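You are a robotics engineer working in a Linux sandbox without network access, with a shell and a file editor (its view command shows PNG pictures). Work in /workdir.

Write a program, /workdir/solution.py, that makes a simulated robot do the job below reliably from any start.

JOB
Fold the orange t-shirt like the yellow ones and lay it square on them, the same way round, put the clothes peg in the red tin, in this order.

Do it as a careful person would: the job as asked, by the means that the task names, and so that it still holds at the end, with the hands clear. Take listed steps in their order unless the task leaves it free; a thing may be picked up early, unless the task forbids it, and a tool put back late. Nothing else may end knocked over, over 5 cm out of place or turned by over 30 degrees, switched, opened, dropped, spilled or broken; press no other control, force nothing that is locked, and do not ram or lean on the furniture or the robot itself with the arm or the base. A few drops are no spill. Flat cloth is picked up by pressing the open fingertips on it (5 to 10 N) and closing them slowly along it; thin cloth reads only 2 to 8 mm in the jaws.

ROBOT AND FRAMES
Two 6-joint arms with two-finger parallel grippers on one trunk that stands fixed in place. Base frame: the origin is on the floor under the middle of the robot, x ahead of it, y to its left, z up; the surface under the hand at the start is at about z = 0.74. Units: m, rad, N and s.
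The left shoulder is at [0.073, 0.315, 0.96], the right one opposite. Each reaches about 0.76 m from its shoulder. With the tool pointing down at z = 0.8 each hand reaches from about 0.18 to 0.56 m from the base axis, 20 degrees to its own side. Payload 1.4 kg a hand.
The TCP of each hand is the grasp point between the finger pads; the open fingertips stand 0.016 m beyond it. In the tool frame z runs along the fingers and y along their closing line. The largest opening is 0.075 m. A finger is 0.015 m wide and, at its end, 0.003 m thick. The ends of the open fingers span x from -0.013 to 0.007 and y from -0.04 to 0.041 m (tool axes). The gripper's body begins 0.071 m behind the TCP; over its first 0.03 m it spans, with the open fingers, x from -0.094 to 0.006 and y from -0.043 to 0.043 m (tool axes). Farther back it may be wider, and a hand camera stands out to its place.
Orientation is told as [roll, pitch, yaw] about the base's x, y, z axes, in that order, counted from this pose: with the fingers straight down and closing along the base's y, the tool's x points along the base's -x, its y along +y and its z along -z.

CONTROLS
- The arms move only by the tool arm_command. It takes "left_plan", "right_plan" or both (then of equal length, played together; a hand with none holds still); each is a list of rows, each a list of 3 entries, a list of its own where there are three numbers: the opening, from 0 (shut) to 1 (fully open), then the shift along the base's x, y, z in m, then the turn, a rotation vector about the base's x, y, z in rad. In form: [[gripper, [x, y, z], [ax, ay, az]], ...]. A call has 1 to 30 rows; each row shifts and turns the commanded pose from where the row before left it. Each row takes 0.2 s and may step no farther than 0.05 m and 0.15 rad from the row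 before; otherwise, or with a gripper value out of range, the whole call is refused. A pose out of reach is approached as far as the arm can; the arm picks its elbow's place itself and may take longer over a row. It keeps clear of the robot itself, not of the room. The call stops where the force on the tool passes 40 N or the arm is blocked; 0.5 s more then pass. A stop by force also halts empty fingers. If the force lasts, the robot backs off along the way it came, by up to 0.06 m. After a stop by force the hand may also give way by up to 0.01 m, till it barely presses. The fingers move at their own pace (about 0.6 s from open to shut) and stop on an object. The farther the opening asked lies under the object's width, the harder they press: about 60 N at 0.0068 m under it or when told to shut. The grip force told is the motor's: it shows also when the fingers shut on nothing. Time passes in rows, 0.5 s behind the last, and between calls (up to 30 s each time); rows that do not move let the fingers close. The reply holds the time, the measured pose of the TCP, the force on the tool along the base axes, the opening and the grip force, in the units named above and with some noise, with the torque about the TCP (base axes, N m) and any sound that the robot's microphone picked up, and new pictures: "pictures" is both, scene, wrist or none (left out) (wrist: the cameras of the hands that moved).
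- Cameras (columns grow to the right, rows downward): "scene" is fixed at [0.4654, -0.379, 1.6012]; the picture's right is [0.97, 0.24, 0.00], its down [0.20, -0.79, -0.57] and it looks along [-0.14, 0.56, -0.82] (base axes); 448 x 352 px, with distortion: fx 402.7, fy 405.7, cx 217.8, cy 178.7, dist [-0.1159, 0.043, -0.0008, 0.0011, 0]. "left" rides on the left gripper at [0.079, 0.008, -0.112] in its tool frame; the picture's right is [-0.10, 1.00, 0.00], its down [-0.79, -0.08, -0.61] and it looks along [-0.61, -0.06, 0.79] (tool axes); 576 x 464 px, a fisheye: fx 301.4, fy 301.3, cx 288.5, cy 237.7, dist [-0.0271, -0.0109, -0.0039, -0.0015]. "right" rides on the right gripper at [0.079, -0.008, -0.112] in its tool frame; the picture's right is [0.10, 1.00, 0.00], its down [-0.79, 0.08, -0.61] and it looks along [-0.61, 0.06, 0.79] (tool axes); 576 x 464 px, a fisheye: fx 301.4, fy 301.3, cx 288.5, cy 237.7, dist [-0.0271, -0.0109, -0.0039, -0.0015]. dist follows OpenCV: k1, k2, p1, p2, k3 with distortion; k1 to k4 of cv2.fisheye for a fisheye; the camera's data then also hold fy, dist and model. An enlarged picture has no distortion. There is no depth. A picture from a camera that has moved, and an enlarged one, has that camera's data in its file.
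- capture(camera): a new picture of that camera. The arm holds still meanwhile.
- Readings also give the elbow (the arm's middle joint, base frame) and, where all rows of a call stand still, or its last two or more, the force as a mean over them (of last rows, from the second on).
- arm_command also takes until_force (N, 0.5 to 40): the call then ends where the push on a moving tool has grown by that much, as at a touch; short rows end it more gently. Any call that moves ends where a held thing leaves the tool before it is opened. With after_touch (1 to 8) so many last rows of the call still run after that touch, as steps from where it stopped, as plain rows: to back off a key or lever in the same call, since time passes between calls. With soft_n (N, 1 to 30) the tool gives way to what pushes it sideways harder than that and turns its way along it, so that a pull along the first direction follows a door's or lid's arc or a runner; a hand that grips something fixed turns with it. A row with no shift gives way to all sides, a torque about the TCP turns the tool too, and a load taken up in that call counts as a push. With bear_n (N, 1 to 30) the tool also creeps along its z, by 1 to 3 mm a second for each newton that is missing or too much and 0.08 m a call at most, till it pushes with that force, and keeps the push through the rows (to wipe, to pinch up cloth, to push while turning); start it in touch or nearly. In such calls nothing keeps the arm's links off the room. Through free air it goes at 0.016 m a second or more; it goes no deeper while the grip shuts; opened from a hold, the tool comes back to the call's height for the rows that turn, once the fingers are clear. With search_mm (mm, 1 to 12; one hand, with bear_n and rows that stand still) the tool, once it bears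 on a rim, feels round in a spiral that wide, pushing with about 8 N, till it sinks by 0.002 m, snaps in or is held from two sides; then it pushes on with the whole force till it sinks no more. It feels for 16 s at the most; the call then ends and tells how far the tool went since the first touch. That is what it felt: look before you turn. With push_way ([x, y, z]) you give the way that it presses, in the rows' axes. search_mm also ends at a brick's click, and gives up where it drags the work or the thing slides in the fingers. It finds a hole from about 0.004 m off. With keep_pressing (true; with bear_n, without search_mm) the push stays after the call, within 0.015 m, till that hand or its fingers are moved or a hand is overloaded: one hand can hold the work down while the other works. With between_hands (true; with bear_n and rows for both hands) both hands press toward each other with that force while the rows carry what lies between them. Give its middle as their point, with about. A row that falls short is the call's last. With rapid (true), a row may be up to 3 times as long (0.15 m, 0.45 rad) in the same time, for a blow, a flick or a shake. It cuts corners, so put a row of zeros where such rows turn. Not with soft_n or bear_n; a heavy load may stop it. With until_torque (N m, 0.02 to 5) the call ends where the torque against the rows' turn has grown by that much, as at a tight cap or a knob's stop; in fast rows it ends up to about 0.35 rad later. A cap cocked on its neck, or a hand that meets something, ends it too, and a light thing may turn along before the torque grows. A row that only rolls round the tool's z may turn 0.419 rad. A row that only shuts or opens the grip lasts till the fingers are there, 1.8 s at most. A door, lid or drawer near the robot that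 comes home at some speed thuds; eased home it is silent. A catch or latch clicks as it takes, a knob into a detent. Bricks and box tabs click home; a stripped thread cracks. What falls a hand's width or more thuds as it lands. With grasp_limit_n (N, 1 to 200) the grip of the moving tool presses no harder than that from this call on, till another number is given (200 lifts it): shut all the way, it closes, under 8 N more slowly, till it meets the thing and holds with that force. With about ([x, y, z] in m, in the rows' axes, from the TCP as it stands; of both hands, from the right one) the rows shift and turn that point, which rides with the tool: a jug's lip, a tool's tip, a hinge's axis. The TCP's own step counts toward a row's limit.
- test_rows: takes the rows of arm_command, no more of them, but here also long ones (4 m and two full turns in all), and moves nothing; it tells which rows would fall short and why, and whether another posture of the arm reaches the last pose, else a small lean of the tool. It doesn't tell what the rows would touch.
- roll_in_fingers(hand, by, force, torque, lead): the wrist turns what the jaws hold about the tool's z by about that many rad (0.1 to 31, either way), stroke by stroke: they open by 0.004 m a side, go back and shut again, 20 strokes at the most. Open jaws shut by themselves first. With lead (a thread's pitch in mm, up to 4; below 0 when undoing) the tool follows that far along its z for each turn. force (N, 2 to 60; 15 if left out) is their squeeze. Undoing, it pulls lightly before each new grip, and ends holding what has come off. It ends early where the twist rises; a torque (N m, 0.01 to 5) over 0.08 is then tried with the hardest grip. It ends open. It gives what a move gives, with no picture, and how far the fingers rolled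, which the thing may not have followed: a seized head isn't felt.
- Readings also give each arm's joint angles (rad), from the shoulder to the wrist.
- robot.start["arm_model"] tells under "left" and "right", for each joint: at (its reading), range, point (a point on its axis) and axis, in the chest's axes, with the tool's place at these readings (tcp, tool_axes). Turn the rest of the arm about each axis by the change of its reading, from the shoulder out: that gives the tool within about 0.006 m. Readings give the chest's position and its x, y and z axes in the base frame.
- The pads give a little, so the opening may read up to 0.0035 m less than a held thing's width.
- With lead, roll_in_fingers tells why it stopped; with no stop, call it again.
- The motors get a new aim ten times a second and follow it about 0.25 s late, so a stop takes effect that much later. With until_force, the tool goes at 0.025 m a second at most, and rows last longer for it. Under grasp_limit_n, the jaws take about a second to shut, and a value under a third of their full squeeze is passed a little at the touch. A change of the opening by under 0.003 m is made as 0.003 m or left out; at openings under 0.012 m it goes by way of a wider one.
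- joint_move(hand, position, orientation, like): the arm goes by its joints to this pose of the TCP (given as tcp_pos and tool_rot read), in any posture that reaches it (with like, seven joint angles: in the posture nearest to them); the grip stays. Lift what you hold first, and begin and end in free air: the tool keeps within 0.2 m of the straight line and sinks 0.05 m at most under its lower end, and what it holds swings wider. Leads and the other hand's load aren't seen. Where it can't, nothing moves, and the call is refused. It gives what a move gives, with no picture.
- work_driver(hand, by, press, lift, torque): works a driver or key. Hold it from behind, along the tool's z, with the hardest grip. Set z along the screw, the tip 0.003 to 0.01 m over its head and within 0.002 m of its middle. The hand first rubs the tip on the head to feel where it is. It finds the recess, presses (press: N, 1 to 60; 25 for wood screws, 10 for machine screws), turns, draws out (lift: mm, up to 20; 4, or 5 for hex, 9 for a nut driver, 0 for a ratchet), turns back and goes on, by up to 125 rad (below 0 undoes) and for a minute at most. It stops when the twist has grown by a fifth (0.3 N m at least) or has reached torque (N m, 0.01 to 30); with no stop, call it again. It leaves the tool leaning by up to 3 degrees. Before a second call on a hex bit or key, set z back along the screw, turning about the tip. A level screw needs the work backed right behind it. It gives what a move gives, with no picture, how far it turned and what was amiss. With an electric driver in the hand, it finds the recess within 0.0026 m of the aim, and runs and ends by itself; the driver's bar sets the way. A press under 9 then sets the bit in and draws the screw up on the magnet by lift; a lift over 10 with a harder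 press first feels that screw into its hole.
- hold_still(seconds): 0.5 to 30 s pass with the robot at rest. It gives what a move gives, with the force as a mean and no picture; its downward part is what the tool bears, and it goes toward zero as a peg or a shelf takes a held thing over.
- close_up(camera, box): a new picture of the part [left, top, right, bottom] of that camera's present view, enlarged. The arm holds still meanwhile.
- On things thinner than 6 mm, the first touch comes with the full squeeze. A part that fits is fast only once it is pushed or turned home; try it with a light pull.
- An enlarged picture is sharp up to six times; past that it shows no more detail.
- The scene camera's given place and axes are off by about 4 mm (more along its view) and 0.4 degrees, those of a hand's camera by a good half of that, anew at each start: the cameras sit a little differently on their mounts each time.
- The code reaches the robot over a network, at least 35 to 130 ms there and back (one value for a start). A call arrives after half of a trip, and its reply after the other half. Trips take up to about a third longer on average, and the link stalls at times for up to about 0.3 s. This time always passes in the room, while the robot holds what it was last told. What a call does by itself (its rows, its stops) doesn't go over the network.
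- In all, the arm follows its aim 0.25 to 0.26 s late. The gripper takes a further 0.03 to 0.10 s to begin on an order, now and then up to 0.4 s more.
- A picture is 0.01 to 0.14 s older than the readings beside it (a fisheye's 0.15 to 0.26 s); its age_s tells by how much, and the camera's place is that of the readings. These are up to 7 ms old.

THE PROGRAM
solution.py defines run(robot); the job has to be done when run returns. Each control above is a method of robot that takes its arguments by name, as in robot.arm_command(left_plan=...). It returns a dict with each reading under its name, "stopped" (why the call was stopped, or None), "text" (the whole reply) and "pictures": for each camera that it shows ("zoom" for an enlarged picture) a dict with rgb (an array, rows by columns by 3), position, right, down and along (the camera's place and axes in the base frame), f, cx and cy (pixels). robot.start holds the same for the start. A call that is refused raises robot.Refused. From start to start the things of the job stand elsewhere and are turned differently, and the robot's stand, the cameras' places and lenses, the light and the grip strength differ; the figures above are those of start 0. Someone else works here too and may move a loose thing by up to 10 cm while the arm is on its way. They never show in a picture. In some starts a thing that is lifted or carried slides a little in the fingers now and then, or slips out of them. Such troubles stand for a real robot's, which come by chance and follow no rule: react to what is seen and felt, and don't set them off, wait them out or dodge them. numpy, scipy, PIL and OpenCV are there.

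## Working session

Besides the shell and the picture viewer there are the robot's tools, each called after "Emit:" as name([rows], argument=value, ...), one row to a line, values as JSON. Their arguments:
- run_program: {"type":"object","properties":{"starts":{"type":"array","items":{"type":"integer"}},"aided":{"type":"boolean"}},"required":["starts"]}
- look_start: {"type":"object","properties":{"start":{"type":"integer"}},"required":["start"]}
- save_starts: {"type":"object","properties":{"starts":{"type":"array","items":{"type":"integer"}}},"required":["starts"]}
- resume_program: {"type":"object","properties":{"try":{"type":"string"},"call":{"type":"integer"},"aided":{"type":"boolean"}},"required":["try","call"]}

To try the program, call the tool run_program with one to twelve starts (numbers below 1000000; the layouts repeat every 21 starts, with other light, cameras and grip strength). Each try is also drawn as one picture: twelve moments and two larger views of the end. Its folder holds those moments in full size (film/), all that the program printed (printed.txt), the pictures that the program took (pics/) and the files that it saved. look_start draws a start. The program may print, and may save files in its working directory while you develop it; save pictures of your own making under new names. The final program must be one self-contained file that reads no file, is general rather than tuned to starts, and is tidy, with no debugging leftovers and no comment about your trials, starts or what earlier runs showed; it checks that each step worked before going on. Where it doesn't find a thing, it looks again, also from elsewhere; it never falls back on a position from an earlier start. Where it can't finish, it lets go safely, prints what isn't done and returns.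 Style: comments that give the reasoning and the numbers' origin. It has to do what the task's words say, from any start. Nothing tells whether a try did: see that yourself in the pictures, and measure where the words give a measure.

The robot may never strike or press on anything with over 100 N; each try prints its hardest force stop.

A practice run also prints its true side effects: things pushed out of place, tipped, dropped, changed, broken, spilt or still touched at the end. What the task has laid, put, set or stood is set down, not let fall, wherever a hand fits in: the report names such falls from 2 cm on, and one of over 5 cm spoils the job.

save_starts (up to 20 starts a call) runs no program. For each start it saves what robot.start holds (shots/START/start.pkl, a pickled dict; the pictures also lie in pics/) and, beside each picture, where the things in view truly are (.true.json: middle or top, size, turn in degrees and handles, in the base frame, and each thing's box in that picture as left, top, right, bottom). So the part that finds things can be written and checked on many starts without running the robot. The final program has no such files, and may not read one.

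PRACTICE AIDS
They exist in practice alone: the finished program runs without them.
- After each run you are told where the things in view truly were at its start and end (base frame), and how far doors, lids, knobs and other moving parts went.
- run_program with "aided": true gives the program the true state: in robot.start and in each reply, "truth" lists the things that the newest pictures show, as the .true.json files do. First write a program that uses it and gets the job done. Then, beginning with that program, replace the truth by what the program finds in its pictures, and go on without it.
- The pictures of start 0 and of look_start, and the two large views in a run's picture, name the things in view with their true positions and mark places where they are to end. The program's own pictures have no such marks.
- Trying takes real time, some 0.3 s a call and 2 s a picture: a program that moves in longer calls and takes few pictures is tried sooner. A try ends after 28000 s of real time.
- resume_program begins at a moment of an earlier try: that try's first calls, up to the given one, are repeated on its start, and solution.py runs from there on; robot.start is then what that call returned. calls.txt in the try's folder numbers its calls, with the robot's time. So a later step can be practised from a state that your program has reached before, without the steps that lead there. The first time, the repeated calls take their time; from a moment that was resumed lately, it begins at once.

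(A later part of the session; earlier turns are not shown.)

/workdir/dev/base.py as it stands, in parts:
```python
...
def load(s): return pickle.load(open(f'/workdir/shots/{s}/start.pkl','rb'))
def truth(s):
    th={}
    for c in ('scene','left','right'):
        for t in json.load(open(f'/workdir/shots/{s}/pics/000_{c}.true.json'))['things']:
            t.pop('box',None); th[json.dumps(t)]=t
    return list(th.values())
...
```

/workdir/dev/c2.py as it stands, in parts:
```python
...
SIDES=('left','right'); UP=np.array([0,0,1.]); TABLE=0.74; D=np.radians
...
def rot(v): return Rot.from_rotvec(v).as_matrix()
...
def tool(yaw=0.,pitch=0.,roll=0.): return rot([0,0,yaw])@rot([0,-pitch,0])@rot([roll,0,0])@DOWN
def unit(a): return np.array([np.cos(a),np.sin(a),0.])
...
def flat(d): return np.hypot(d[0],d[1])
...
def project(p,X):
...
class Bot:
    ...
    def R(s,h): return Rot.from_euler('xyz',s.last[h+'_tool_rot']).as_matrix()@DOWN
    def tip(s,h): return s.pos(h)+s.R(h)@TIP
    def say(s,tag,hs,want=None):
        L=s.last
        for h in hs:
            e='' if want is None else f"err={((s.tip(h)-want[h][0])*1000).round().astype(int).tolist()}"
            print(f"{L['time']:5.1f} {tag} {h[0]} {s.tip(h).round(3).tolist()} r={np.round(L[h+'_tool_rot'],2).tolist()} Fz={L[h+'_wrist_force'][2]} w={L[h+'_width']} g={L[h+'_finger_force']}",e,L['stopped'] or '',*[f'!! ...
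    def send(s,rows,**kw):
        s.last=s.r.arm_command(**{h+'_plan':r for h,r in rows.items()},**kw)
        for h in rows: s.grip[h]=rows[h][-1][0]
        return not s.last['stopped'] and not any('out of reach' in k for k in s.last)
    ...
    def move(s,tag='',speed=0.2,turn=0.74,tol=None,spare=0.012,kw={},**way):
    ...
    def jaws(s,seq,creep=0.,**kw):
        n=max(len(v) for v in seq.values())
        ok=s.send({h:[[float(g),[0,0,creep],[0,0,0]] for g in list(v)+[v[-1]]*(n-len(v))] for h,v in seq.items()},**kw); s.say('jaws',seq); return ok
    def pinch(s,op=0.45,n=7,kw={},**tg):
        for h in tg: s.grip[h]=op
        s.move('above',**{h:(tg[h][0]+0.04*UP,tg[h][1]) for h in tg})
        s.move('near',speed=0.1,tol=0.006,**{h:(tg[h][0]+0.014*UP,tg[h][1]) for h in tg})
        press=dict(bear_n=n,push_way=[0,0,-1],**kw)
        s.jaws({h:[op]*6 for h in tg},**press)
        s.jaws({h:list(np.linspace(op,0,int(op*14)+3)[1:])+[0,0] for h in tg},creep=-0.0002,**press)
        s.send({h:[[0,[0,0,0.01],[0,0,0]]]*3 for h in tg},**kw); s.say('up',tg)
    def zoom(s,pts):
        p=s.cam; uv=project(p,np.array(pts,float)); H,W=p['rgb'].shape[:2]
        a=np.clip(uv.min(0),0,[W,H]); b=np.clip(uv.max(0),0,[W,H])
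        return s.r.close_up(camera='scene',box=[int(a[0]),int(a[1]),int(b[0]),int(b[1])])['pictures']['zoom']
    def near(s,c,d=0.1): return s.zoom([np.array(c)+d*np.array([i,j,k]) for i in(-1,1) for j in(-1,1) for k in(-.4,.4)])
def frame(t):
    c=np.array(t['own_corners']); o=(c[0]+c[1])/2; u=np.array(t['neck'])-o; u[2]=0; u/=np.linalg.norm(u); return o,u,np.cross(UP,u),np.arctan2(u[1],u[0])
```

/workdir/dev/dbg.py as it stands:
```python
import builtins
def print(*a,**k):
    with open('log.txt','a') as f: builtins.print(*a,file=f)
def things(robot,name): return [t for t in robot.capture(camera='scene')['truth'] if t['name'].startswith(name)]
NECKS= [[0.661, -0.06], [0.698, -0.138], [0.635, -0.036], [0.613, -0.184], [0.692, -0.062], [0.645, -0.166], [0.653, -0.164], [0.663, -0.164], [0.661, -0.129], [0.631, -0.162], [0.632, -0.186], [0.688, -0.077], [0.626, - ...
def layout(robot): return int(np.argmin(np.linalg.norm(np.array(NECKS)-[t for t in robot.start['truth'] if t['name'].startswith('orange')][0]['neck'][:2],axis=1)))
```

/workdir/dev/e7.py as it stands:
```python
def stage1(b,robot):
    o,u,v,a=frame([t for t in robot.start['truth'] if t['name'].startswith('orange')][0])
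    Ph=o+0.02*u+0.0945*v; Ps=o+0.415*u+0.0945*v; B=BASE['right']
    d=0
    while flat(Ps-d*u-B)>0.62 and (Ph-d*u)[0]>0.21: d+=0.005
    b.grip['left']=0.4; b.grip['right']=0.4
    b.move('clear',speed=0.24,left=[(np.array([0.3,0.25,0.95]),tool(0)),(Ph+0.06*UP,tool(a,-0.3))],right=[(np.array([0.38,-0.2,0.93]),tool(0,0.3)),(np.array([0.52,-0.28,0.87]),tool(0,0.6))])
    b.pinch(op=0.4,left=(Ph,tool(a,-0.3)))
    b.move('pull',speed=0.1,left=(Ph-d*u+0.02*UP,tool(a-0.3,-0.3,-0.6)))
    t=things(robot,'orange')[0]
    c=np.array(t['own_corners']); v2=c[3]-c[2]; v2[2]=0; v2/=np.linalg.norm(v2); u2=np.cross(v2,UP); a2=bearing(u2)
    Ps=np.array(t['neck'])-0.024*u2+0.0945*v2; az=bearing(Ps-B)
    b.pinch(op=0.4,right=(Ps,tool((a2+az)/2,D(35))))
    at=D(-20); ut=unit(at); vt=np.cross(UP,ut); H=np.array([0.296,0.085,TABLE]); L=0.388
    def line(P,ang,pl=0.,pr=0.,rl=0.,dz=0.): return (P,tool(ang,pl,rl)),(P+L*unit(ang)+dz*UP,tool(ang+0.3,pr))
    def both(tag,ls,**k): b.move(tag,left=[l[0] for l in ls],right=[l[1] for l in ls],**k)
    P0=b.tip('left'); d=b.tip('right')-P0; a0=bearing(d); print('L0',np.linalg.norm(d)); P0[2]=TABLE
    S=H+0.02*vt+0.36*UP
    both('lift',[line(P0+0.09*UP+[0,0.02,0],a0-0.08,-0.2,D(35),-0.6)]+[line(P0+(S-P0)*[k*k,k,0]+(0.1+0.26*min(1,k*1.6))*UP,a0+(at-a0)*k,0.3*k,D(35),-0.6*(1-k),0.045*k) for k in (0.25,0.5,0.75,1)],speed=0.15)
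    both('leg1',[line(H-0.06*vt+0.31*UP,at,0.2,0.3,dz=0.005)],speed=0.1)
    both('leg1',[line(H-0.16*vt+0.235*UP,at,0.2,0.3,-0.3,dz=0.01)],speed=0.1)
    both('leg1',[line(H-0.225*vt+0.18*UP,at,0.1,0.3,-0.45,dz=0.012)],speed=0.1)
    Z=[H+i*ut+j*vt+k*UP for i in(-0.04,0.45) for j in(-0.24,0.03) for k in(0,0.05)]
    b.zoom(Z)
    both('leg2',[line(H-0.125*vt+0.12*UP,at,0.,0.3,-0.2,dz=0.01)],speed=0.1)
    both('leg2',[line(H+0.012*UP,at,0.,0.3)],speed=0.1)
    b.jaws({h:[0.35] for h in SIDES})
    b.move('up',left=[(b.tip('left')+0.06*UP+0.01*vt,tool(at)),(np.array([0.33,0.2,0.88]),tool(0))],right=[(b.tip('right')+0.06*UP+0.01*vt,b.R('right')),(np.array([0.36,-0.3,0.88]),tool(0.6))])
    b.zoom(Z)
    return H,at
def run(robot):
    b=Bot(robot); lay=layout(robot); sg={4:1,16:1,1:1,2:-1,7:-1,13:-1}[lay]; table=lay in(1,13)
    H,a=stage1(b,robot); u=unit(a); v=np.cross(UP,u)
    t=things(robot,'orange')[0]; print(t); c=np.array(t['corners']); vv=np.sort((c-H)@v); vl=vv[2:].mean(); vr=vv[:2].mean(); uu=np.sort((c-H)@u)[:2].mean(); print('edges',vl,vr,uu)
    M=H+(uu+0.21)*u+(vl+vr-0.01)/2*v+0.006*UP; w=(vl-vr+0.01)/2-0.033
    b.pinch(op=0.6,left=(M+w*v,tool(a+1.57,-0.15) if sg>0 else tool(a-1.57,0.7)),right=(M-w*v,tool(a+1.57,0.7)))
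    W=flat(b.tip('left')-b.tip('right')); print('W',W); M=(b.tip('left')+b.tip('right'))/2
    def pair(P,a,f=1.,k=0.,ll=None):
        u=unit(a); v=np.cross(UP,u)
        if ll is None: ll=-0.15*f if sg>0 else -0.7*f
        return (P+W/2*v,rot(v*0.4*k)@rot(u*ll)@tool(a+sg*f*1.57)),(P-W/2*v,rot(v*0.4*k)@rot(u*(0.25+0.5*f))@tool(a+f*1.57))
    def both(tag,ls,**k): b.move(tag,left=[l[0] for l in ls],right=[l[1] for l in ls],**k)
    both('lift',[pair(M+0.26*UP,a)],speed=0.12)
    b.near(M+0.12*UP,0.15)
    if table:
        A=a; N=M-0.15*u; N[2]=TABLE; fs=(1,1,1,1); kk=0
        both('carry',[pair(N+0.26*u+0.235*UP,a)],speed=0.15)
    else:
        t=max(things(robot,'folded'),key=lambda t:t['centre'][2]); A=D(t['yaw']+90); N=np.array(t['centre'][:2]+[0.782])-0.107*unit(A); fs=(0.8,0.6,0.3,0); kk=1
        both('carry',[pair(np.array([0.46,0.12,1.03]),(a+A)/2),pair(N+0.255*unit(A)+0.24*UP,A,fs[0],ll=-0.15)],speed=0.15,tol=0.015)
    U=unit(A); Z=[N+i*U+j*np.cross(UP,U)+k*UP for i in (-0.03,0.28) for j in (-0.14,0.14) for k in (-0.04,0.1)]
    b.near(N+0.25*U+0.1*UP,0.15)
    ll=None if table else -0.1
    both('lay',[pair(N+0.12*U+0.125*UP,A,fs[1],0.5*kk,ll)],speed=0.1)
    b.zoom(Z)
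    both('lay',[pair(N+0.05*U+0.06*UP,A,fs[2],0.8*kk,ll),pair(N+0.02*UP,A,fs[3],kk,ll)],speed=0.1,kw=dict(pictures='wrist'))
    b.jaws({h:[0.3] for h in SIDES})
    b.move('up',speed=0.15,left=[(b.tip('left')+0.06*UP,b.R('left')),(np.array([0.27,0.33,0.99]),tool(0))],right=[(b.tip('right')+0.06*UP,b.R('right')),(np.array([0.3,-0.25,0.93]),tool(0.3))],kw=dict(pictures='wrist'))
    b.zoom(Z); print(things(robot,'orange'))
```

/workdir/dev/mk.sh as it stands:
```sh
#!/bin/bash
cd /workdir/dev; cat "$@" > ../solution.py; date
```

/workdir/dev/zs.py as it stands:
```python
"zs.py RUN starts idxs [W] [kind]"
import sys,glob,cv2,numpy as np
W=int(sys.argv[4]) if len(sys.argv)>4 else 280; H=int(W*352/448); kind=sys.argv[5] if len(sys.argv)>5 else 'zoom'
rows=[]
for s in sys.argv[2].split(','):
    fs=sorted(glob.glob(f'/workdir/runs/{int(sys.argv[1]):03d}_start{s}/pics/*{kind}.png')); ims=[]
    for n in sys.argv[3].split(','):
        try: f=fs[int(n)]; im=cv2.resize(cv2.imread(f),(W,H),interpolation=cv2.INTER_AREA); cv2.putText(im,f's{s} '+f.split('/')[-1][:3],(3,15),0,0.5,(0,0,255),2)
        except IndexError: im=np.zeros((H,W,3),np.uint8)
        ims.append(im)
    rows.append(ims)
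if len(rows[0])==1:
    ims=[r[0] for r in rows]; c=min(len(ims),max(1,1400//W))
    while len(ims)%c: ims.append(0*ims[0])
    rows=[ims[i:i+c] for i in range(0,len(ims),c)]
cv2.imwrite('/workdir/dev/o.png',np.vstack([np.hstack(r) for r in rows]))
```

View /workdir/dev/o.png

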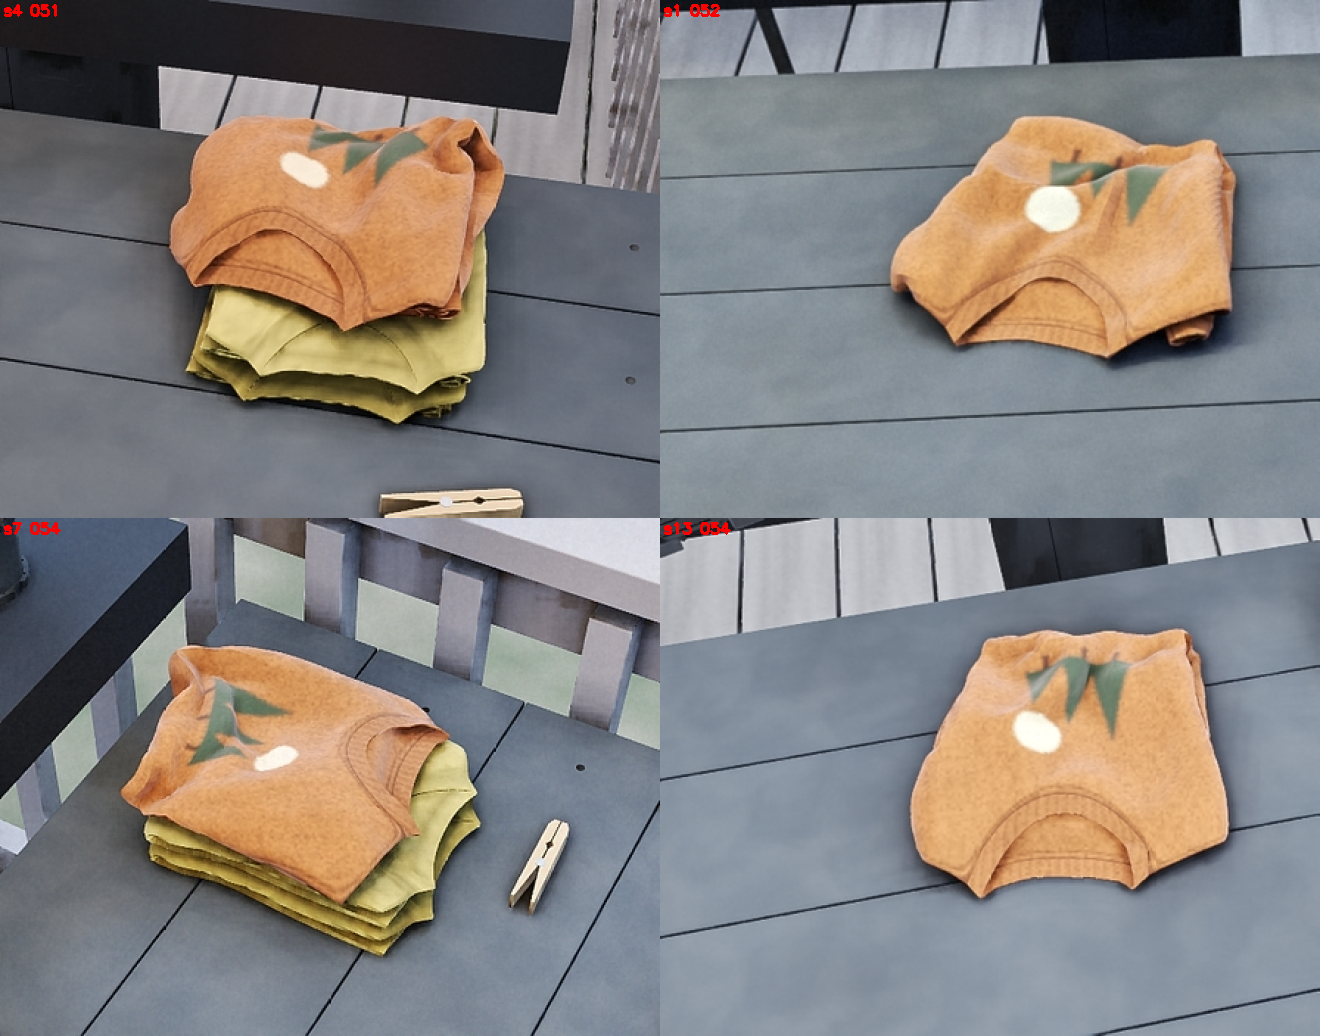

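```bash
cd /workdir/dev; cat > col.py <<'E'
from base import *
from c2 import frame,unit,D,UP
def samp(p,X):
    uv=project(p,np.array(X)).reshape(-1,2); H,W=p['rgb'].shape[:2]; k=(uv[:,0]>1)&(uv[:,0]<W-2)&(uv[:,1]>1)&(uv[:,1]<H-2); uv=uv[k].round().astype(int)
    return p['rgb'][uv[:,1],uv[:,0]].astype(float)
def hsv(c,g):
    if not len(c): return '-'
    c=np.median(c,0)/g; h=cv2.cvtColor(np.float32(c)[None,None],cv2.COLOR_RGB2HSV)[0,0]; return f'{(h[0]+60)%360-60:4.0f} {h[1]:.2f} {h[2]:.2f}'
for s in list(range(23))+[42]:
    st=load(s); T=truth(s); p=st['pictures']['scene']; g=np.linspace(-1,1,9)
    o,u,v,a=frame(T[0]); sh=[o+(0.25+0.15*i)*u+0.14*j*v for i in g for j in g]
    y=max([t for t in T if t['name'].startswith('folded')],key=lambda t:t['centre'][2]); ye=[np.array(y['centre'])+[0.07*i,0.06*j,0.01] for i in g for j in g]
    pg=[t for t in T if t['name']=='clothes peg'][0]; pe=[np.array(pg['centre'])+0.03*i*unit(D(pg['yaw']))+0.003*j*unit(D(pg['yaw']+90)) for i in g for j in g]
    tn=[t for t in T if 'tin' in t['name']][0]; ti=[np.array(tn.get('top',tn.get('centre')))+[0.03*i,0.03*j,0.02] for i in g for j in g]
    tb=samp(p,[[0.5+0.28*i,0.1+0.33*j,0.74] for i in np.linspace(-1,1,40) for j in np.linspace(-1,1,40)]); tb=tb[(tb.max(1)-tb.min(1))<0.3*tb.max(1)]; G=np.median(tb,0)
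    print(s,G.astype(int),'or',hsv(samp(p,sh),G),'|ye',hsv(samp(p,ye),G),'|peg',hsv(samp(p,pe),G),'|tin',hsv(samp(p,ti),G),'| raw',hsv(samp(p,sh),255)[:9],hsv(samp(p,ye),255)[:9],hsv(samp(p,ti),255)[:9])
E
python3 col.py
```

```text
0 [115 130 149] or   27 0.62 1.93 |ye   42 0.43 1.93 |peg   34 0.30 1.78 |tin    1 0.50 1.72 | raw   31 0.50   57 0.26  -10 0.43
1 [111 122 132] or   28 0.58 1.96 |ye   45 0.39 2.00 |peg   25 0.37 0.77 |tin    1 0.67 1.59 | raw   31 0.50   58 0.27   -2 0.62
2 [ 91  99 104] or   27 0.67 2.21 |ye   45 0.44 2.20 |peg   32 0.27 2.04 |tin    2 0.58 1.82 | raw   30 0.62   55 0.36   -1 0.52
3 [117 132 150] or   27 0.56 1.88 |ye   43 0.41 1.93 |peg   33 0.29 1.91 |tin    4 0.57 1.72 | raw   29 0.44   60 0.24   -3 0.47
4 [89 91 98] or   26 0.64 2.24 |ye   46 0.45 2.39 |peg   36 0.47 1.04 |tin    4 0.64 1.97 | raw   25 0.61   47 0.39    1 0.61
5 [107 116 130] or   27 0.65 2.14 |ye   45 0.45 2.19 |peg   38 0.30 2.13 |tin   -0 0.62 1.86 | raw   29 0.58   54 0.33   -5 0.59
6 [ 94 101 108] or   27 0.62 2.14 |ye   46 0.45 2.19 |peg   33 0.27 2.11 |tin   11 0.53 1.98 | raw   29 0.56   54 0.36    9 0.46
7 [ 90  99 113] or   26 0.68 2.27 |ye   43 0.47 2.30 |peg   33 0.31 1.91 |tin   -0 0.59 1.90 | raw   28 0.60   51 0.34   -7 0.55
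8 [103 115 130] or   27 0.61 1.99 |ye   42 0.41 2.02 |peg   32 0.37 1.59 |tin    1 0.60 1.74 | raw   30 0.50   55 0.25   -5 0.54
9 [ 93  98 106] or   26 0.68 2.30 |ye   46 0.47 2.37 |peg   34 0.36 1.96 |tin    1 0.57 1.96 | raw   27 0.63   50 0.40   -3 0.54
10 [120 125 137] or   29 0.63 2.08 |ye   46 0.43 1.99 |peg   32 0.44 0.87 |tin    2 0.59 1.74 | raw   29 0.58   49 0.35   -3 0.56
11 [ 95 110 129] or   25 0.63 2.08 |ye   41 0.43 2.25 |peg   31 0.38 2.08 |tin    1 0.63 1.67 | raw   28 0.49   61 0.22   -7 0.57
12 [121 129 142] or   28 0.65 2.07 |ye   44 0.43 2.06 |peg   36 0.32 2.06 |tin    2 0.55 1.86 | raw   30 0.59   50 0.33   -4 0.50
13 [120 132 147] or   28 0.59 1.82 |ye   43 0.40 1.93 |peg   32 0.30 1.72 |tin    0 0.51 1.67 | raw   30 0.50   53 0.26   -8 0.47
14 [114 122 135] or   28 0.61 1.91 |ye   42 0.41 1.96 |peg   29 0.36 0.89 |tin    1 0.59 1.68 | raw   29 0.54   49 0.30   -3 0.55
15 [121 132 146] or   29 0.59 1.79 |ye   43 0.40 1.88 |peg   31 0.51 0.47 |tin    0 0.50 1.62 | raw   31 0.50   53 0.27   -8 0.45
16 [107 113 119] or   28 0.65 2.02 |ye   44 0.45 2.07 |peg   32 0.30 2.07 |tin    3 0.54 1.83 | raw   29 0.62   49 0.38    0 0.49
17 [105 113 126] or   27 0.59 2.04 |ye   44 0.43 2.08 |peg   30 0.10 0.78 |tin    7 0.61 1.72 | raw   28 0.50   51 0.31    3 0.54
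18 [120 134 151] or   27 0.62 1.97 |ye   42 0.41 1.99 |peg   30 0.23 1.88 |tin    1 0.58 1.71 | raw   30 0.52   56 0.26   -6 0.52
19 [100 110 121] or   27 0.60 2.15 |ye   44 0.44 2.14 |peg   33 0.35 2.03 |tin    6 0.62 1.83 | raw   29 0.51   55 0.32    3 0.54
20 [122 131 139] or   29 0.62 1.97 |ye   45 0.41 1.99 |peg   31 0.25 1.70 |tin   -1 0.61 1.70 | raw   32 0.57   53 0.33   -3 0.59
21 [100 117 136] or   26 0.62 2.07 |ye   40 0.41 2.17 |peg   29 0.27 2.18 |tin   -0 0.63 1.54 | raw   30 0.49   64 0.21   -8 0.57
22 [104 121 138] or   27 0.63 2.01 |ye   41 0.43 2.02 |peg   30 0.30 1.81 |tin    1 0.56 1.78 | raw   32 0.51   61 0.25   -8 0.49
42 [ 99 107 112] or   28 0.63 2.14 |ye   39 0.26 1.51 |peg   28 0.26 1.98 |tin    1 0.66 1.84 | raw   31 0.58   53 0.17   -1 0.62
```

```bash
cd /workdir/dev; cat > v1.py <<'E'
from scipy import ndimage as ndi
def sample(pic,X,img=None):
    uv=project(pic,X).astype(np.float32); img=pic['rgb'] if img is None else img; H,W=img.shape[:2]
    seen=(uv[...,0]>=0)&(uv[...,0]<=W-1)&(uv[...,1]>=0)&(uv[...,1]<=H-1)
    return cv2.remap(img,uv[...,0],uv[...,1],cv2.INTER_LINEAR),seen
def patch(o,a,us,vs,res=0.002):
    U,V=np.meshgrid(np.arange(*us,res),np.arange(*vs,res),indexing='ij')
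    return o+U[...,None]*unit(a)+V[...,None]*unit(a+np.pi/2),U,V
def grey(pic):
    c,seen=sample(pic,patch(np.array([0,0,TABLE]),0,(0.22,0.78),(-0.45,0.43),0.01)[0]); c=c[seen].astype(float)
    c=c[(c.max(1)-c.min(1)<0.33*c.max(1))&(c.max(1)>50)]
    return np.median(c,0)
def hsv(c,g):
    h=cv2.cvtColor((c/g).astype(np.float32),cv2.COLOR_RGB2HSV); return (h[...,0]+60)%360-60,h[...,1],h[...,2]
def orange(c,g):
    h,s,v=hsv(c,g); return (h>14)&(h<35.5)&(s>0.42)&(v>0.6)
def biggest(m):
    l,n=ndi.label(ndi.binary_opening(m))
    return ndi.binary_fill_holes(l==1+np.argmax(np.bincount(l.ravel())[1:])) if n else m&False
E
python3 - <<'E'
import re
s=open('/workdir/dev/c2.py').read()
a=s.index("    def pinch("); e=s.index("    def zoom(")
s=s[:a]+'''    def pinch(s,op=0.45,n=7,kw={},least=0.0012,**tg):
        at={}
        for _ in range(3):
            for h in tg: s.grip[h]=op
            s.move('above',**{h:(tg[h][0]+0.035*UP,tg[h][1]) for h in tg})
            s.move('near',speed=0.1,tol=0.006,**{h:(tg[h][0]+0.012*UP,tg[h][1]) for h in tg})
            press=dict(bear_n=n,push_way=[0,0,-1])
            s.jaws({h:[op]*6 for h in tg},**press,**kw); at.update({h:s.tip(h) for h in tg}); s.touch=s.last['pictures']
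            s.jaws({h:list(np.linspace(op,0,int(op*14)+3)[1:])+[0,0] for h in tg},creep=-0.0002,**press)
            s.send({h:[[0,[0,0,0.01],[0,0,0]]]*4 for h in tg},**kw); s.say('up',tg)
            tg={h:v for h,v in tg.items() if s.last[h+'_width']<least}
            if not tg: break
            s.jaws({h:[op] for h in tg})
        return at
'''+s[e:]
open('/workdir/dev/c2.py','w').write(s)
s=open('/workdir/dev/e7.py').read()
open('/workdir/dev/s1.py','w').write(s[:s.index('def run(')].replace("    b.zoom(Z)\n    return H,at","    return H,at,b.zoom(Z)").replace("    b.zoom(Z)\n    both('leg2'","    both('leg2'"))
E
cat > e8.py <<'E'
def run(robot):
    b=Bot(robot); lay=layout(robot); G=grey(b.cam)
    V={4:(-90,90,0,0,.6),8:(-90,90,0,0,.8),17:(90,90,0,0,.6),19:(90,90,0,0,.8),7:(0,0,0,0,.6),11:(0,0,0,0,.8),13:(-90,90,-90,90,.6),1:(-90,90,-90,90,.8),9:(-90,90,-45,45,.6),6:(45,45,0,0,.6)}[lay]
    yl,yr,el,er=D(V[:4]); op=V[4]; table=V[2]==-90
    t=max([t for t in robot.start['truth'] if t['name'].startswith('folded')],key=lambda t:t['centre'][2])
    H,a,pic=stage1(b,robot); u=unit(a); v=np.cross(UP,u)
    X,U,Vv=patch(H+0.006*UP,a,(-0.08,0.5),(-0.26,0.06)); c,seen=sample(pic,X); m=biggest(orange(c,G))
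    rows=[i for i in range(len(U)) if 0.12<U[i,0]<0.28 and m[i].any()]; vl=np.median([Vv[i][m[i]].max() for i in rows]); vr=np.median([Vv[i][m[i]].min() for i in rows])
    uu=np.median([U[:,j][m[:,j]].min() for j in range(m.shape[1]) if vr+0.02<Vv[0,j]<vl-0.02]); print('edges',vl,vr,uu,U[m].max())
    M=H+(uu+0.205)*u+(vl+vr)/2*v+0.006*UP; w=(vl-vr)/2-(0.016 if yl else op*0.0375-0.008)
    ll0=-0.55 if yl<0 else -0.1; lr0=0.55 if yl<0 else 0.7 if yl>0 else 0.1
    at=b.pinch(op=op,kw=dict(pictures='wrist'),left=(M+w*v,rot(u*ll0)@tool(a+yl)),right=(M-(w+0.004)*v,rot(u*lr0)@tool(a+yr)))
    W=flat(at['left']-at['right'])+0.006; print('W',W); M=(b.tip('left')+b.tip('right'))/2
    def pair(P,a,f=0.,k=0.,ll=None):
        u=unit(a); v=np.cross(UP,u); y1=yl+(el-yl)*f; y2=yr+(er-yr)*f; w=W/2-0.0075*(1-np.cos(y1-yl))
        if ll is None: ll=ll0
        return (P+w*v,rot(v*0.4*k)@rot(u*ll)@tool(a+y1)),(P-w*v,rot(v*0.4*k)@rot(u*(0.25+0.4*np.sin(y2)+(0.15 if yl<0 and not table else 0)))@tool(a+y2))
    def both(tag,ls,**k): b.move(tag,left=[l[0] for l in ls],right=[l[1] for l in ls],**k)
    both('lift',[pair(M+0.26*UP,a)],speed=0.12)
    if table:
        A=a; N=M-0.17*u; N[2]=TABLE; kk=0; ll=None
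        both('carry',[pair(N+0.27*u+0.235*UP,a)],speed=0.15,tol=0.015)
    else:
        A=D(t['yaw']+90); N=np.array(t['centre'][:2]+[0.782])-0.1*unit(A); kk=1; ll=-0.1
        both('carry',[pair(np.array([0.46,0.12,1.03]),(a+A)/2),pair(N+0.27*unit(A)+0.235*UP,A,0.25*(yl<0),ll=ll-0.1)],speed=0.15,tol=0.015)
    U=unit(A); Z=[N+i*U+j*np.cross(UP,U)+k*UP for i in (-0.04,0.27) for j in (-0.13,0.13) for k in (-0.04,0.06)]
    b.near(N+0.25*U+0.1*UP,0.14)
    both('lay',[pair(N+0.21*U+0.195*UP,A,0.3,0.2*kk,ll),pair(N+0.12*U+0.13*UP,A,0.45,0.5*kk,ll)],speed=0.1)
    b.zoom(Z)
    both('lay',[pair(N+0.04*U+0.05*UP,A,0.8,0.8*kk,ll),pair(N+0.02*UP,A,1,kk,ll)],speed=0.1,tol=0.01,kw=dict(pictures='wrist'))
    if yl==0:
        b.jaws({h:[0]*6 for h in SIDES},bear_n=2,push_way=[0,0,-1])
        vv=np.cross(UP,U)*(op*0.0375-0.004)/6
        b.send({h:[[op*(i+1)/6,(vv*sg*0.7).tolist(),[0,0,0]] for i in range(6)] for h,sg in zip(SIDES,(1,-1))},bear_n=2,push_way=[0,0,-1])
        b.send({h:[[op,[0,0,0.01],[0,0,0]]]*3 for h in SIDES})
    else: b.jaws({h:[0.35] for h in SIDES})
    b.move('up',speed=0.15,left=[(b.tip('left')+0.06*UP,b.R('left')),(np.array([0.27,0.45,0.99]),tool(0))],right=[(b.tip('right')+0.06*UP,b.R('right')),(np.array([0.28,-0.3,0.93]),tool(0.3))])
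    b.zoom(Z); print('N',N.round(3).tolist(),A); print(things(robot,'orange'))
E
./mk.sh c2.py dbg.py v1.py s1.py e8.py
```

```text
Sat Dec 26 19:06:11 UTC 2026
```

Emit:
run_program(starts=[4,8,17,19,7,11,13,1,9,6], aided=true)

```text
start 4: the program ran to its end; ended at 86 s after 43 calls; force stops 0; side effects: none; picture: runs/012_start4/film.png
truly, at the start (base frame, m): orange t-shirt middle [0.492, -0.098, 0.742], its own corners (two of the hem, then the upper outer ends) [[0.234, 0.025, 0.742], [0.294, -0.303, 0.742], [0.65, -0.326, 0.743], [0.56, 0.171, 0.743]], the middle of its top edge [0.692, -0.062, 0.742], 100% lying open; clothes peg middle [0.515, 0.396, 0.747], turned -73.0 degrees; peg tin top [0.668, 0.339, 0.744], turned -112.0 degrees; folded yellow t-shirt middle [0.336, 0.309, 0.771], turned -88.0 degrees; folded yellow t-shirt middle [0.347, 0.302, 0.75], turned -90.0 degrees
truly, at the end (base frame, m): orange t-shirt middle [0.32, 0.317, 0.792], its own corners (two of the hem, then the upper outer ends) [[0.364, 0.424, 0.742], [0.369, 0.22, 0.785], [0.405, 0.315, 0.783], [0.419, 0.39, 0.784]], the middle of its top edge [0.443, 0.308, 0.783], 33% lying open; clothes peg middle [0.515, 0.396, 0.747], turned -73.0 degrees; peg tin top [0.668, 0.339, 0.744], turned -112.0 degrees; porch post middle [0.29, -0.475, 0.764], turned -90.0 degrees; porch post middle [0.37, -0.475, 0.764], turned -90.0 degrees; folded yellow t-shirt middle [0.336, 0.309, 0.771], turned -88.0 degrees; gable with a hole middle [0.295, -0.535, 0.777], turned 0.0 degrees; folded yellow t-shirt middle [0.347, 0.302, 0.75], turned -90.0 degrees; chimney middle [0.47, -0.475, 0.759], turned -90.0 degrees; long plain log middle [0.295, -0.595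, 0.75], turned 0.0 degrees; plain gable middle [0.475, -0.535, 0.777], turned 0.0 degrees; long green log middle [0.295, -0.645, 0.75], turned 0.0 degrees; long green log middle [0.475, -0.595, 0.75], turned 0.0 degrees; long plain log middle [0.295, -0.695, 0.75], turned 0.0 degrees; long plain log middle [0.475, -0.645, 0.75], turned 0.0 degrees

start 8: the program ran to its end; ended at 91 s after 41 calls; force stops 0; side effects: none; picture: runs/012_start8/film.png
truly, at the start (base frame, m): orange t-shirt middle [0.458, -0.14, 0.742], its own corners (two of the hem, then the upper outer ends) [[0.218, 0.014, 0.742], [0.236, -0.318, 0.742], [0.586, -0.386, 0.743], [0.559, 0.118, 0.743]], the middle of its top edge [0.661, -0.129, 0.742], 100% lying open; clothes peg middle [0.554, 0.269, 0.747], turned -76.0 degrees; peg tin top [0.667, 0.286, 0.744], turned -72.0 degrees; folded yellow t-shirt middle [0.347, 0.293, 0.771], turned -92.0 degrees; folded yellow t-shirt middle [0.357, 0.283, 0.75], turned -94.0 degrees
truly, at the end (base frame, m): orange t-shirt middle [0.318, 0.308, 0.791], its own corners (two of the hem, then the upper outer ends) [[0.37, 0.41, 0.742], [0.382, 0.215, 0.787], [0.413, 0.272, 0.783], [0.397, 0.384, 0.782]], the middle of its top edge [0.439, 0.329, 0.783], 33% lying open; clothes peg middle [0.554, 0.269, 0.747], turned -76.0 degrees; peg tin top [0.667, 0.286, 0.744], turned -72.0 degrees; porch post middle [0.29, -0.525, 0.764], turned -90.0 degrees; folded yellow t-shirt middle [0.346, 0.293, 0.771], turned -92.0 degrees; porch post middle [0.37, -0.525, 0.764], turned -90.0 degrees; folded yellow t-shirt middle [0.357, 0.283, 0.75], turned -94.0 degrees; gable with a hole middle [0.295, -0.585, 0.777],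 turned 0.0 degrees; chimney middle [0.47, -0.525, 0.759], turned -90.0 degrees; plain gable middle [0.475, -0.585, 0.777], turned 0.0 degrees; long plain log middle [0.295, -0.645, 0.75], turned 0.0 degrees; long green log middle [0.295, -0.695, 0.75], turned 0.0 degrees; long green log middle [0.475, -0.645, 0.75], turned 0.0 degrees

start 17: the program ran to its end; ended at 87 s after 43 calls; force stops 0; side effects: none; picture: runs/012_start17/film.png
truly, at the start (base frame, m): orange t-shirt middle [0.501, -0.162, 0.742], its own corners (two of the hem, then the upper outer ends) [[0.261, -0.008, 0.742], [0.279, -0.34, 0.742], [0.629, -0.408, 0.743], [0.602, 0.096, 0.743]], the middle of its top edge [0.704, -0.151, 0.742], 100% lying open; clothes peg middle [0.557, 0.347, 0.747], turned -110.0 degrees; peg tin top [0.752, 0.306, 0.744], turned -78.0 degrees; folded yellow t-shirt middle [0.34, 0.304, 0.771], turned -101.0 degrees; folded yellow t-shirt middle [0.348, 0.291, 0.75], turned -104.0 degrees
truly, at the end (base frame, m): orange t-shirt middle [0.298, 0.302, 0.792], its own corners (two of the hem, then the upper outer ends) [[0.479, 0.386, 0.775], [0.423, 0.161, 0.747], [0.316, 0.246, 0.792], [0.268, 0.258, 0.81]], the middle of its top edge [0.337, 0.297, 0.791], 38% lying open; clothes peg middle [0.557, 0.347, 0.747], turned -110.0 degrees; peg tin top [0.752, 0.306, 0.744], turned -78.0 degrees; porch post middle [0.29, -0.525, 0.764], turned -90.0 degrees; porch post middle [0.37, -0.525, 0.764], turned -90.0 degrees; folded yellow t-shirt middle [0.34, 0.304, 0.771], turned -101.0 degrees; folded yellow t-shirt middle [0.348, 0.291, 0.75], turned -104.0 degrees; gable with a hole middle [0.295, -0.585, 0.777], turned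 0.0 degrees; chimney middle [0.47, -0.525, 0.759], turned -90.0 degrees; plain gable middle [0.475, -0.585, 0.777], turned 0.0 degrees; long plain log middle [0.295, -0.645, 0.75], turned 0.0 degrees; long green log middle [0.295, -0.695, 0.75], turned 0.0 degrees; long green log middle [0.475, -0.645, 0.75], turned 0.0 degrees

start 19: the program ran to its end; ended at 91 s after 44 calls; force stops 0; side effects: none; picture: runs/012_start19/film.png
truly, at the start (base frame, m): orange t-shirt middle [0.517, -0.125, 0.742], its own corners (two of the hem, then the upper outer ends) [[0.237, -0.068, 0.742], [0.373, -0.372, 0.742], [0.724, -0.309, 0.743], [0.518, 0.151, 0.742]], the middle of its top edge [0.702, -0.043, 0.742], 100% lying open; clothes peg middle [0.558, 0.218, 0.747], turned 61.0 degrees; peg tin top [0.669, 0.301, 0.744], turned -98.0 degrees; folded yellow t-shirt middle [0.336, 0.322, 0.771], turned -94.0 degrees; folded yellow t-shirt middle [0.345, 0.309, 0.75], turned -97.0 degrees
truly, at the end (base frame, m): orange t-shirt middle [0.321, 0.325, 0.789], its own corners (two of the hem, then the upper outer ends) [[0.485, 0.464, 0.749], [0.463, 0.198, 0.741], [0.333, 0.279, 0.803], [0.353, 0.353, 0.787]], the middle of its top edge [0.327, 0.302, 0.796], 43% lying open; clothes peg middle [0.558, 0.218, 0.747], turned 61.0 degrees; peg tin top [0.669, 0.301, 0.744], turned -98.0 degrees; porch post middle [0.29, -0.525, 0.764], turned -90.0 degrees; folded yellow t-shirt middle [0.335, 0.322, 0.771], turned -94.0 degrees; porch post middle [0.37, -0.525, 0.764], turned -90.0 degrees; folded yellow t-shirt middle [0.345, 0.309, 0.75], turned -97.0 degrees; gable with a hole middle [0.295, -0.585, 0.777], turned 0.0 degrees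; chimney middle [0.47, -0.525, 0.759], turned -90.0 degrees; long plain log middle [0.295, -0.645, 0.75], turned 0.0 degrees; plain gable middle [0.475, -0.585, 0.777], turned 0.0 degrees; long green log middle [0.295, -0.695, 0.75], turned 0.0 degrees; long green log middle [0.475, -0.645, 0.75], turned 0.0 degrees

start 7: the program ran to its end; ended at 88 s after 43 calls; force stops 0; side effects: none; picture: runs/012_start7/film.png
truly, at the start (base frame, m): orange t-shirt middle [0.46, -0.157, 0.742], its own corners (two of the hem, then the upper outer ends) [[0.235, 0.017, 0.742], [0.223, -0.315, 0.742], [0.566, -0.413, 0.743], [0.583, 0.091, 0.742]], the middle of its top edge [0.663, -0.164, 0.742], 100% lying open; clothes peg middle [0.524, 0.334, 0.747], turned -87.0 degrees; peg tin top [0.736, 0.279, 0.744], turned -86.0 degrees; folded yellow t-shirt middle [0.356, 0.293, 0.771], turned -84.0 degrees; folded yellow t-shirt middle [0.369, 0.291, 0.75], turned -86.0 degrees
truly, at the end (base frame, m): orange t-shirt middle [0.337, 0.286, 0.788], its own corners (two of the hem, then the upper outer ends) [[0.367, 0.407, 0.746], [0.433, 0.193, 0.784], [0.431, 0.255, 0.783], [0.424, 0.4, 0.761]], the middle of its top edge [0.456, 0.249, 0.783], 36% lying open; clothes peg middle [0.524, 0.334, 0.747], turned -87.0 degrees; peg tin top [0.736, 0.279, 0.744], turned -86.0 degrees; folded yellow t-shirt middle [0.355, 0.293, 0.771], turned -84.0 degrees; porch post middle [0.29, -0.525, 0.764], turned -90.0 degrees; folded yellow t-shirt middle [0.369, 0.291, 0.75], turned -86.0 degrees; porch post middle [0.37, -0.525, 0.764], turned -90.0 degrees; gable with a hole middle [0.295, -0.585, 0.777], turned 0.0 degrees; chimney middle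 [0.47, -0.525, 0.759], turned -90.0 degrees; plain gable middle [0.475, -0.585, 0.777], turned 0.0 degrees; long plain log middle [0.295, -0.645, 0.75], turned 0.0 degrees

start 11: the program ran to its end; ended at 128 s after 76 calls; force stops 0; side effects: none; picture: runs/012_start11/film.png
truly, at the start (base frame, m): orange t-shirt middle [0.503, -0.158, 0.742], its own corners (two of the hem, then the upper outer ends) [[0.224, -0.1, 0.742], [0.358, -0.404, 0.742], [0.709, -0.343, 0.743], [0.506, 0.119, 0.743]], the middle of its top edge [0.688, -0.077, 0.742], 100% lying open; clothes peg middle [0.539, 0.258, 0.747], turned -83.0 degrees; peg tin top [0.679, 0.31, 0.744], turned -94.0 degrees; folded yellow t-shirt middle [0.314, 0.307, 0.771], turned -93.0 degrees; folded yellow t-shirt middle [0.324, 0.296, 0.75], turned -95.0 degrees; red tin middle [0.679, 0.31, 0.76], turned -94.0 degrees
truly, at the end (base frame, m): orange t-shirt middle [0.364, 0.29, 0.783], its own corners (two of the hem, then the upper outer ends) [[0.38, 0.115, 0.742], [0.454, 0.167, 0.742], [0.451, 0.293, 0.772], [0.347, 0.388, 0.742]], the middle of its top edge [0.26, 0.387, 0.787], 33% lying open; clothes peg middle [0.539, 0.258, 0.747], turned -83.0 degrees; peg tin top [0.679, 0.31, 0.744], turned -94.0 degrees; porch post middle [0.29, -0.525, 0.764], turned -90.0 degrees; folded yellow t-shirt middle [0.286, 0.289, 0.771], turned -84.0 degrees; porch post middle [0.37, -0.525, 0.764], turned -90.0 degrees; folded yellow t-shirt middle [0.303, 0.287, 0.75], turned -87.0 degrees; gable with a hole middle [0.295, -0.585, 0.777], turned 0.0 degrees; chimney middle [0.47, -0.525, 0.759], turned -90.0 degrees; plain gable middle [0.475, -0.585, 0.777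], turned 0.0 degrees; long plain log middle [0.295, -0.645, 0.75], turned 0.0 degrees; long green log middle [0.295, -0.695, 0.75], turned 0.0 degrees; long green log middle [0.475, -0.645, 0.75], turned 0.0 degrees

start 13: the program ran to its end; ended at 81 s after 42 calls; force stops 0; side effects: none; picture: runs/012_start13/film.png
truly, at the start (base frame, m): orange t-shirt middle [0.562, -0.14, 0.742], its own corners (two of the hem, then the upper outer ends) [[0.348, 0.049, 0.742], [0.315, -0.283, 0.742], [0.652, -0.402, 0.743], [0.701, 0.1, 0.743]], the middle of its top edge [0.764, -0.159, 0.742], 100% lying open; clothes peg middle [0.548, 0.263, 0.747], turned -92.0 degrees; peg tin top [0.697, 0.346, 0.744], turned -128.0 degrees; folded yellow t-shirt middle [0.364, 0.279, 0.771], turned -85.0 degrees; folded yellow t-shirt middle [0.377, 0.275, 0.75], turned -88.0 degrees
truly, at the end (base frame, m): orange t-shirt middle [0.387, -0.025, 0.753], its own corners (two of the hem, then the upper outer ends) [[0.492, 0.055, 0.742], [0.441, -0.137, 0.751], [0.444, -0.08, 0.748], [0.503, 0.044, 0.743]], the middle of its top edge [0.493, -0.072, 0.742], 36% lying open; clothes peg middle [0.548, 0.263, 0.747], turned -92.0 degrees; peg tin top [0.697, 0.346, 0.744], turned -128.0 degrees; porch post middle [0.34, -0.525, 0.764], turned -90.0 degrees; folded yellow t-shirt middle [0.364, 0.279, 0.771], turned -85.0 degrees; porch post middle [0.42, -0.525, 0.764], turned -90.0 degrees; folded yellow t-shirt middle [0.377, 0.275, 0.75], turned -88.0 degrees; gable with a hole middle [0.345, -0.585, 0.777], turned 0.0 degrees; chimney middle [0.52, -0.525, 0.759], turned -90.0 degrees; long plain log middle [0.345, -0.645, 0.75], turned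 0.0 degrees; plain gable middle [0.525, -0.585, 0.777], turned 0.0 degrees; long green log middle [0.345, -0.695, 0.75], turned 0.0 degrees

start 1: the program ran to its end; ended at 71 s after 41 calls; force stops 0; side effects: none; picture: runs/012_start1/film.png
truly, at the start (base frame, m): orange t-shirt middle [0.497, -0.113, 0.742], its own corners (two of the hem, then the upper outer ends) [[0.288, 0.081, 0.742], [0.247, -0.249, 0.742], [0.579, -0.377, 0.743], [0.642, 0.123, 0.743]], the middle of its top edge [0.698, -0.138, 0.742], 100% lying open; clothes peg middle [0.537, 0.368, 0.747], turned -89.0 degrees; peg tin top [0.653, 0.319, 0.744], turned -67.0 degrees; folded yellow t-shirt middle [0.341, 0.342, 0.771], turned -106.0 degrees; folded yellow t-shirt middle [0.348, 0.332, 0.75], turned -109.0 degrees
truly, at the end (base frame, m): orange t-shirt middle [0.365, -0.022, 0.754], its own corners (two of the hem, then the upper outer ends) [[0.458, 0.034, 0.746], [0.399, -0.121, 0.746], [0.429, -0.066, 0.745], [0.438, -0.045, 0.741]], the middle of its top edge [0.477, -0.049, 0.742], 33% lying open; clothes peg middle [0.537, 0.368, 0.747], turned -89.0 degrees; peg tin top [0.653, 0.319, 0.744], turned -67.0 degrees; folded yellow t-shirt middle [0.341, 0.342, 0.771], turned -106.0 degrees; porch post middle [0.29, -0.525, 0.764], turned -90.0 degrees; folded yellow t-shirt middle [0.348, 0.332, 0.75], turned -109.0 degrees; porch post middle [0.37, -0.525, 0.764], turned -90.0 degrees; gable with a hole middle [0.295, -0.585, 0.777], turned 0.0 degrees; chimney middle [0.47, -0.525, 0.759], turned -90.0 degrees; plain gable middle [0.475, -0.585, 0.777], turned 0.0 degrees; long plain log middle [0.295, -0.645, 0.75], turned 0.0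 degrees; long green log middle [0.295, -0.695, 0.75], turned 0.0 degrees; long green log middle [0.475, -0.645, 0.75], turned 0.0 degrees

start 9: the program ran to its end; ended at 108 s after 57 calls; force stops 0; side effects: none; picture: runs/012_start9/film.png
truly, at the start (base frame, m): orange t-shirt middle [0.428, -0.172, 0.742], its own corners (two of the hem, then the upper outer ends) [[0.189, -0.017, 0.742], [0.205, -0.349, 0.742], [0.554, -0.418, 0.743], [0.53, 0.086, 0.743]], the middle of its top edge [0.631, -0.162, 0.742], 100% lying open; clothes peg middle [0.514, 0.224, 0.747], turned -95.0 degrees; peg tin top [0.643, 0.215, 0.744], turned -57.0 degrees; folded yellow t-shirt middle [0.304, 0.319, 0.771], turned -83.0 degrees; folded yellow t-shirt middle [0.317, 0.317, 0.75], turned -86.0 degrees
truly, at the end (base frame, m): orange t-shirt middle [0.317, 0.254, 0.793], its own corners (two of the hem, then the upper outer ends) [[0.304, 0.201, 0.741], [0.355, 0.256, 0.805], [0.357, 0.286, 0.803], [0.46, 0.302, 0.741]], the middle of its top edge [0.4, 0.229, 0.776], 25% lying open; clothes peg middle [0.514, 0.224, 0.747], turned -95.0 degrees; peg tin top [0.643, 0.215, 0.744], turned -57.0 degrees; porch post middle [0.24, -0.525, 0.764], turned -90.0 degrees; porch post middle [0.32, -0.525, 0.764], turned -90.0 degrees; folded yellow t-shirt middle [0.303, 0.318, 0.771], turned -83.0 degrees; folded yellow t-shirt middle [0.317, 0.317, 0.75], turned -86.0 degrees; chimney middle [0.42, -0.525, 0.759], turned -90.0 degrees; gable with a hole middle [0.245, -0.585, 0.777], turned 0.0 degrees; plain gable middle [0.425, -0.585, 0.777], turned 0.0 degrees; long plain log middle [0.245, -0.645, 0.75], turned 0.0 degrees; long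 green log middle [0.425, -0.645, 0.75], turned 0.0 degrees; long green log middle [0.245, -0.695, 0.75], turned 0.0 degrees; long plain log middle [0.425, -0.695, 0.75], turned 0.0 degrees; long plain log middle [0.245, -0.745, 0.75], turned 0.0 degrees

start 6: the program ran to its end; ended at 87 s after 42 calls; force stops 0; side effects: none; picture: runs/012_start6/film.png
truly, at the start (base frame, m): orange t-shirt middle [0.45, -0.177, 0.742], its own corners (two of the hem, then the upper outer ends) [[0.209, -0.025, 0.742], [0.229, -0.357, 0.742], [0.58, -0.421, 0.743], [0.549, 0.082, 0.743]], the middle of its top edge [0.653, -0.164, 0.742], 100% lying open; clothes peg middle [0.486, 0.206, 0.747], turned -89.0 degrees; peg tin top [0.637, 0.212, 0.744], turned -99.0 degrees; folded yellow t-shirt middle [0.305, 0.282, 0.771], turned -82.0 degrees; folded yellow t-shirt middle [0.319, 0.281, 0.75], turned -84.0 degrees
truly, at the end (base frame, m): orange t-shirt middle [0.286, 0.297, 0.789], its own corners (two of the hem, then the upper outer ends) [[0.395, 0.387, 0.793], [0.426, 0.209, 0.759], [0.362, 0.209, 0.797], [0.344, 0.379, 0.793]], the middle of its top edge [0.37, 0.32, 0.788], 36% lying open; clothes peg middle [0.486, 0.206, 0.747], turned -89.0 degrees; peg tin top [0.637, 0.212, 0.744], turned -99.0 degrees; folded yellow t-shirt middle [0.305, 0.282, 0.771], turned -82.0 degrees; folded yellow t-shirt middle [0.319, 0.281, 0.75], turned -84.0 degrees; porch post middle [0.24, -0.575, 0.764], turned -90.0 degrees; porch post middle [0.32, -0.575, 0.764], turned -90.0 degrees; chimney middle [0.42, -0.575, 0.759], turned -90.0 degrees; gable with a hole middle [0.245, -0.635, 0.777], turned 0.0 degrees; plain gable middle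 [0.425, -0.635, 0.777], turned 0.0 degrees; long plain log middle [0.245, -0.695, 0.75], turned 0.0 degrees
```

```bash
cd /workdir/dev; python3 zs.py 12 4,8,17,19,7,11,13,1,9,6 -1 350; for s in 4 8 17 19 7 11 13 1 9 6; do echo $s $(grep -e '^edges' -e '^W' ../runs/012_start$s/log.txt | cut -c1-70) $(tail -1 ../runs/012_start$s/log.txt | grep -o "top_z': [0-9.]*"); done; grep -c -e '!!' ../runs/012*/log.txt | tr '\n' ' '
```

```text
4 edges 0.00800000000000023 -0.17399999999999993 -0.027999999999999955 0 W 0.14929008110339154 top_z': 0.824
8 edges 0.006000000000000227 -0.17999999999999994 -0.023999999999999952 W 0.15563697545883703 top_z': 0.825
17 edges 0.012000000000000233 -0.17399999999999993 0.053000000000000116 0 W 0.15540653526629483 top_z': 0.825
19 edges 0.004000000000000226 -0.19199999999999995 0.08200000000000014 0. W 0.1611274626745141 top_z': 0.826
7 edges 0.012000000000000233 -0.16999999999999993 -0.02199999999999995 0 W 0.15691414732489503 top_z': 0.824
11 edges 0.026000000000000245 -0.09799999999999986 -0.05599999999999998 0 W 0.0941649297116955 top_z': 0.825
13 edges 0.014000000000000234 -0.17399999999999993 -0.005999999999999936 W 0.15899100933269972 top_z': 0.783
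1 edges 0.018000000000000238 -0.16199999999999992 -0.025999999999999954 W 0.14869999537171574 top_z': 0.778
9 edges 0.018000000000000238 -0.16199999999999992 -0.01999999999999995 0 W 0.15266091190352035 top_z': 0.836
6 edges 0.006000000000000227 -0.17599999999999993 0.026000000000000092 0 W 0.15384978526946042 top_z': 0.817
../runs/012_start1/log.txt:0 ../runs/012_start11/log.txt:14 ../runs/012_start13/log.txt:0 ../runs/012_start17/log.txt:0 ../runs/012_start19/log.txt:0 ../runs/012_start4/log.txt:0 ../runs/012_start6/log.txt:0 ../runs/012_start7/log.txt:0 ../runs/012_start8/log.txt:0 ../runs/012_start9/log.txt:2 
```

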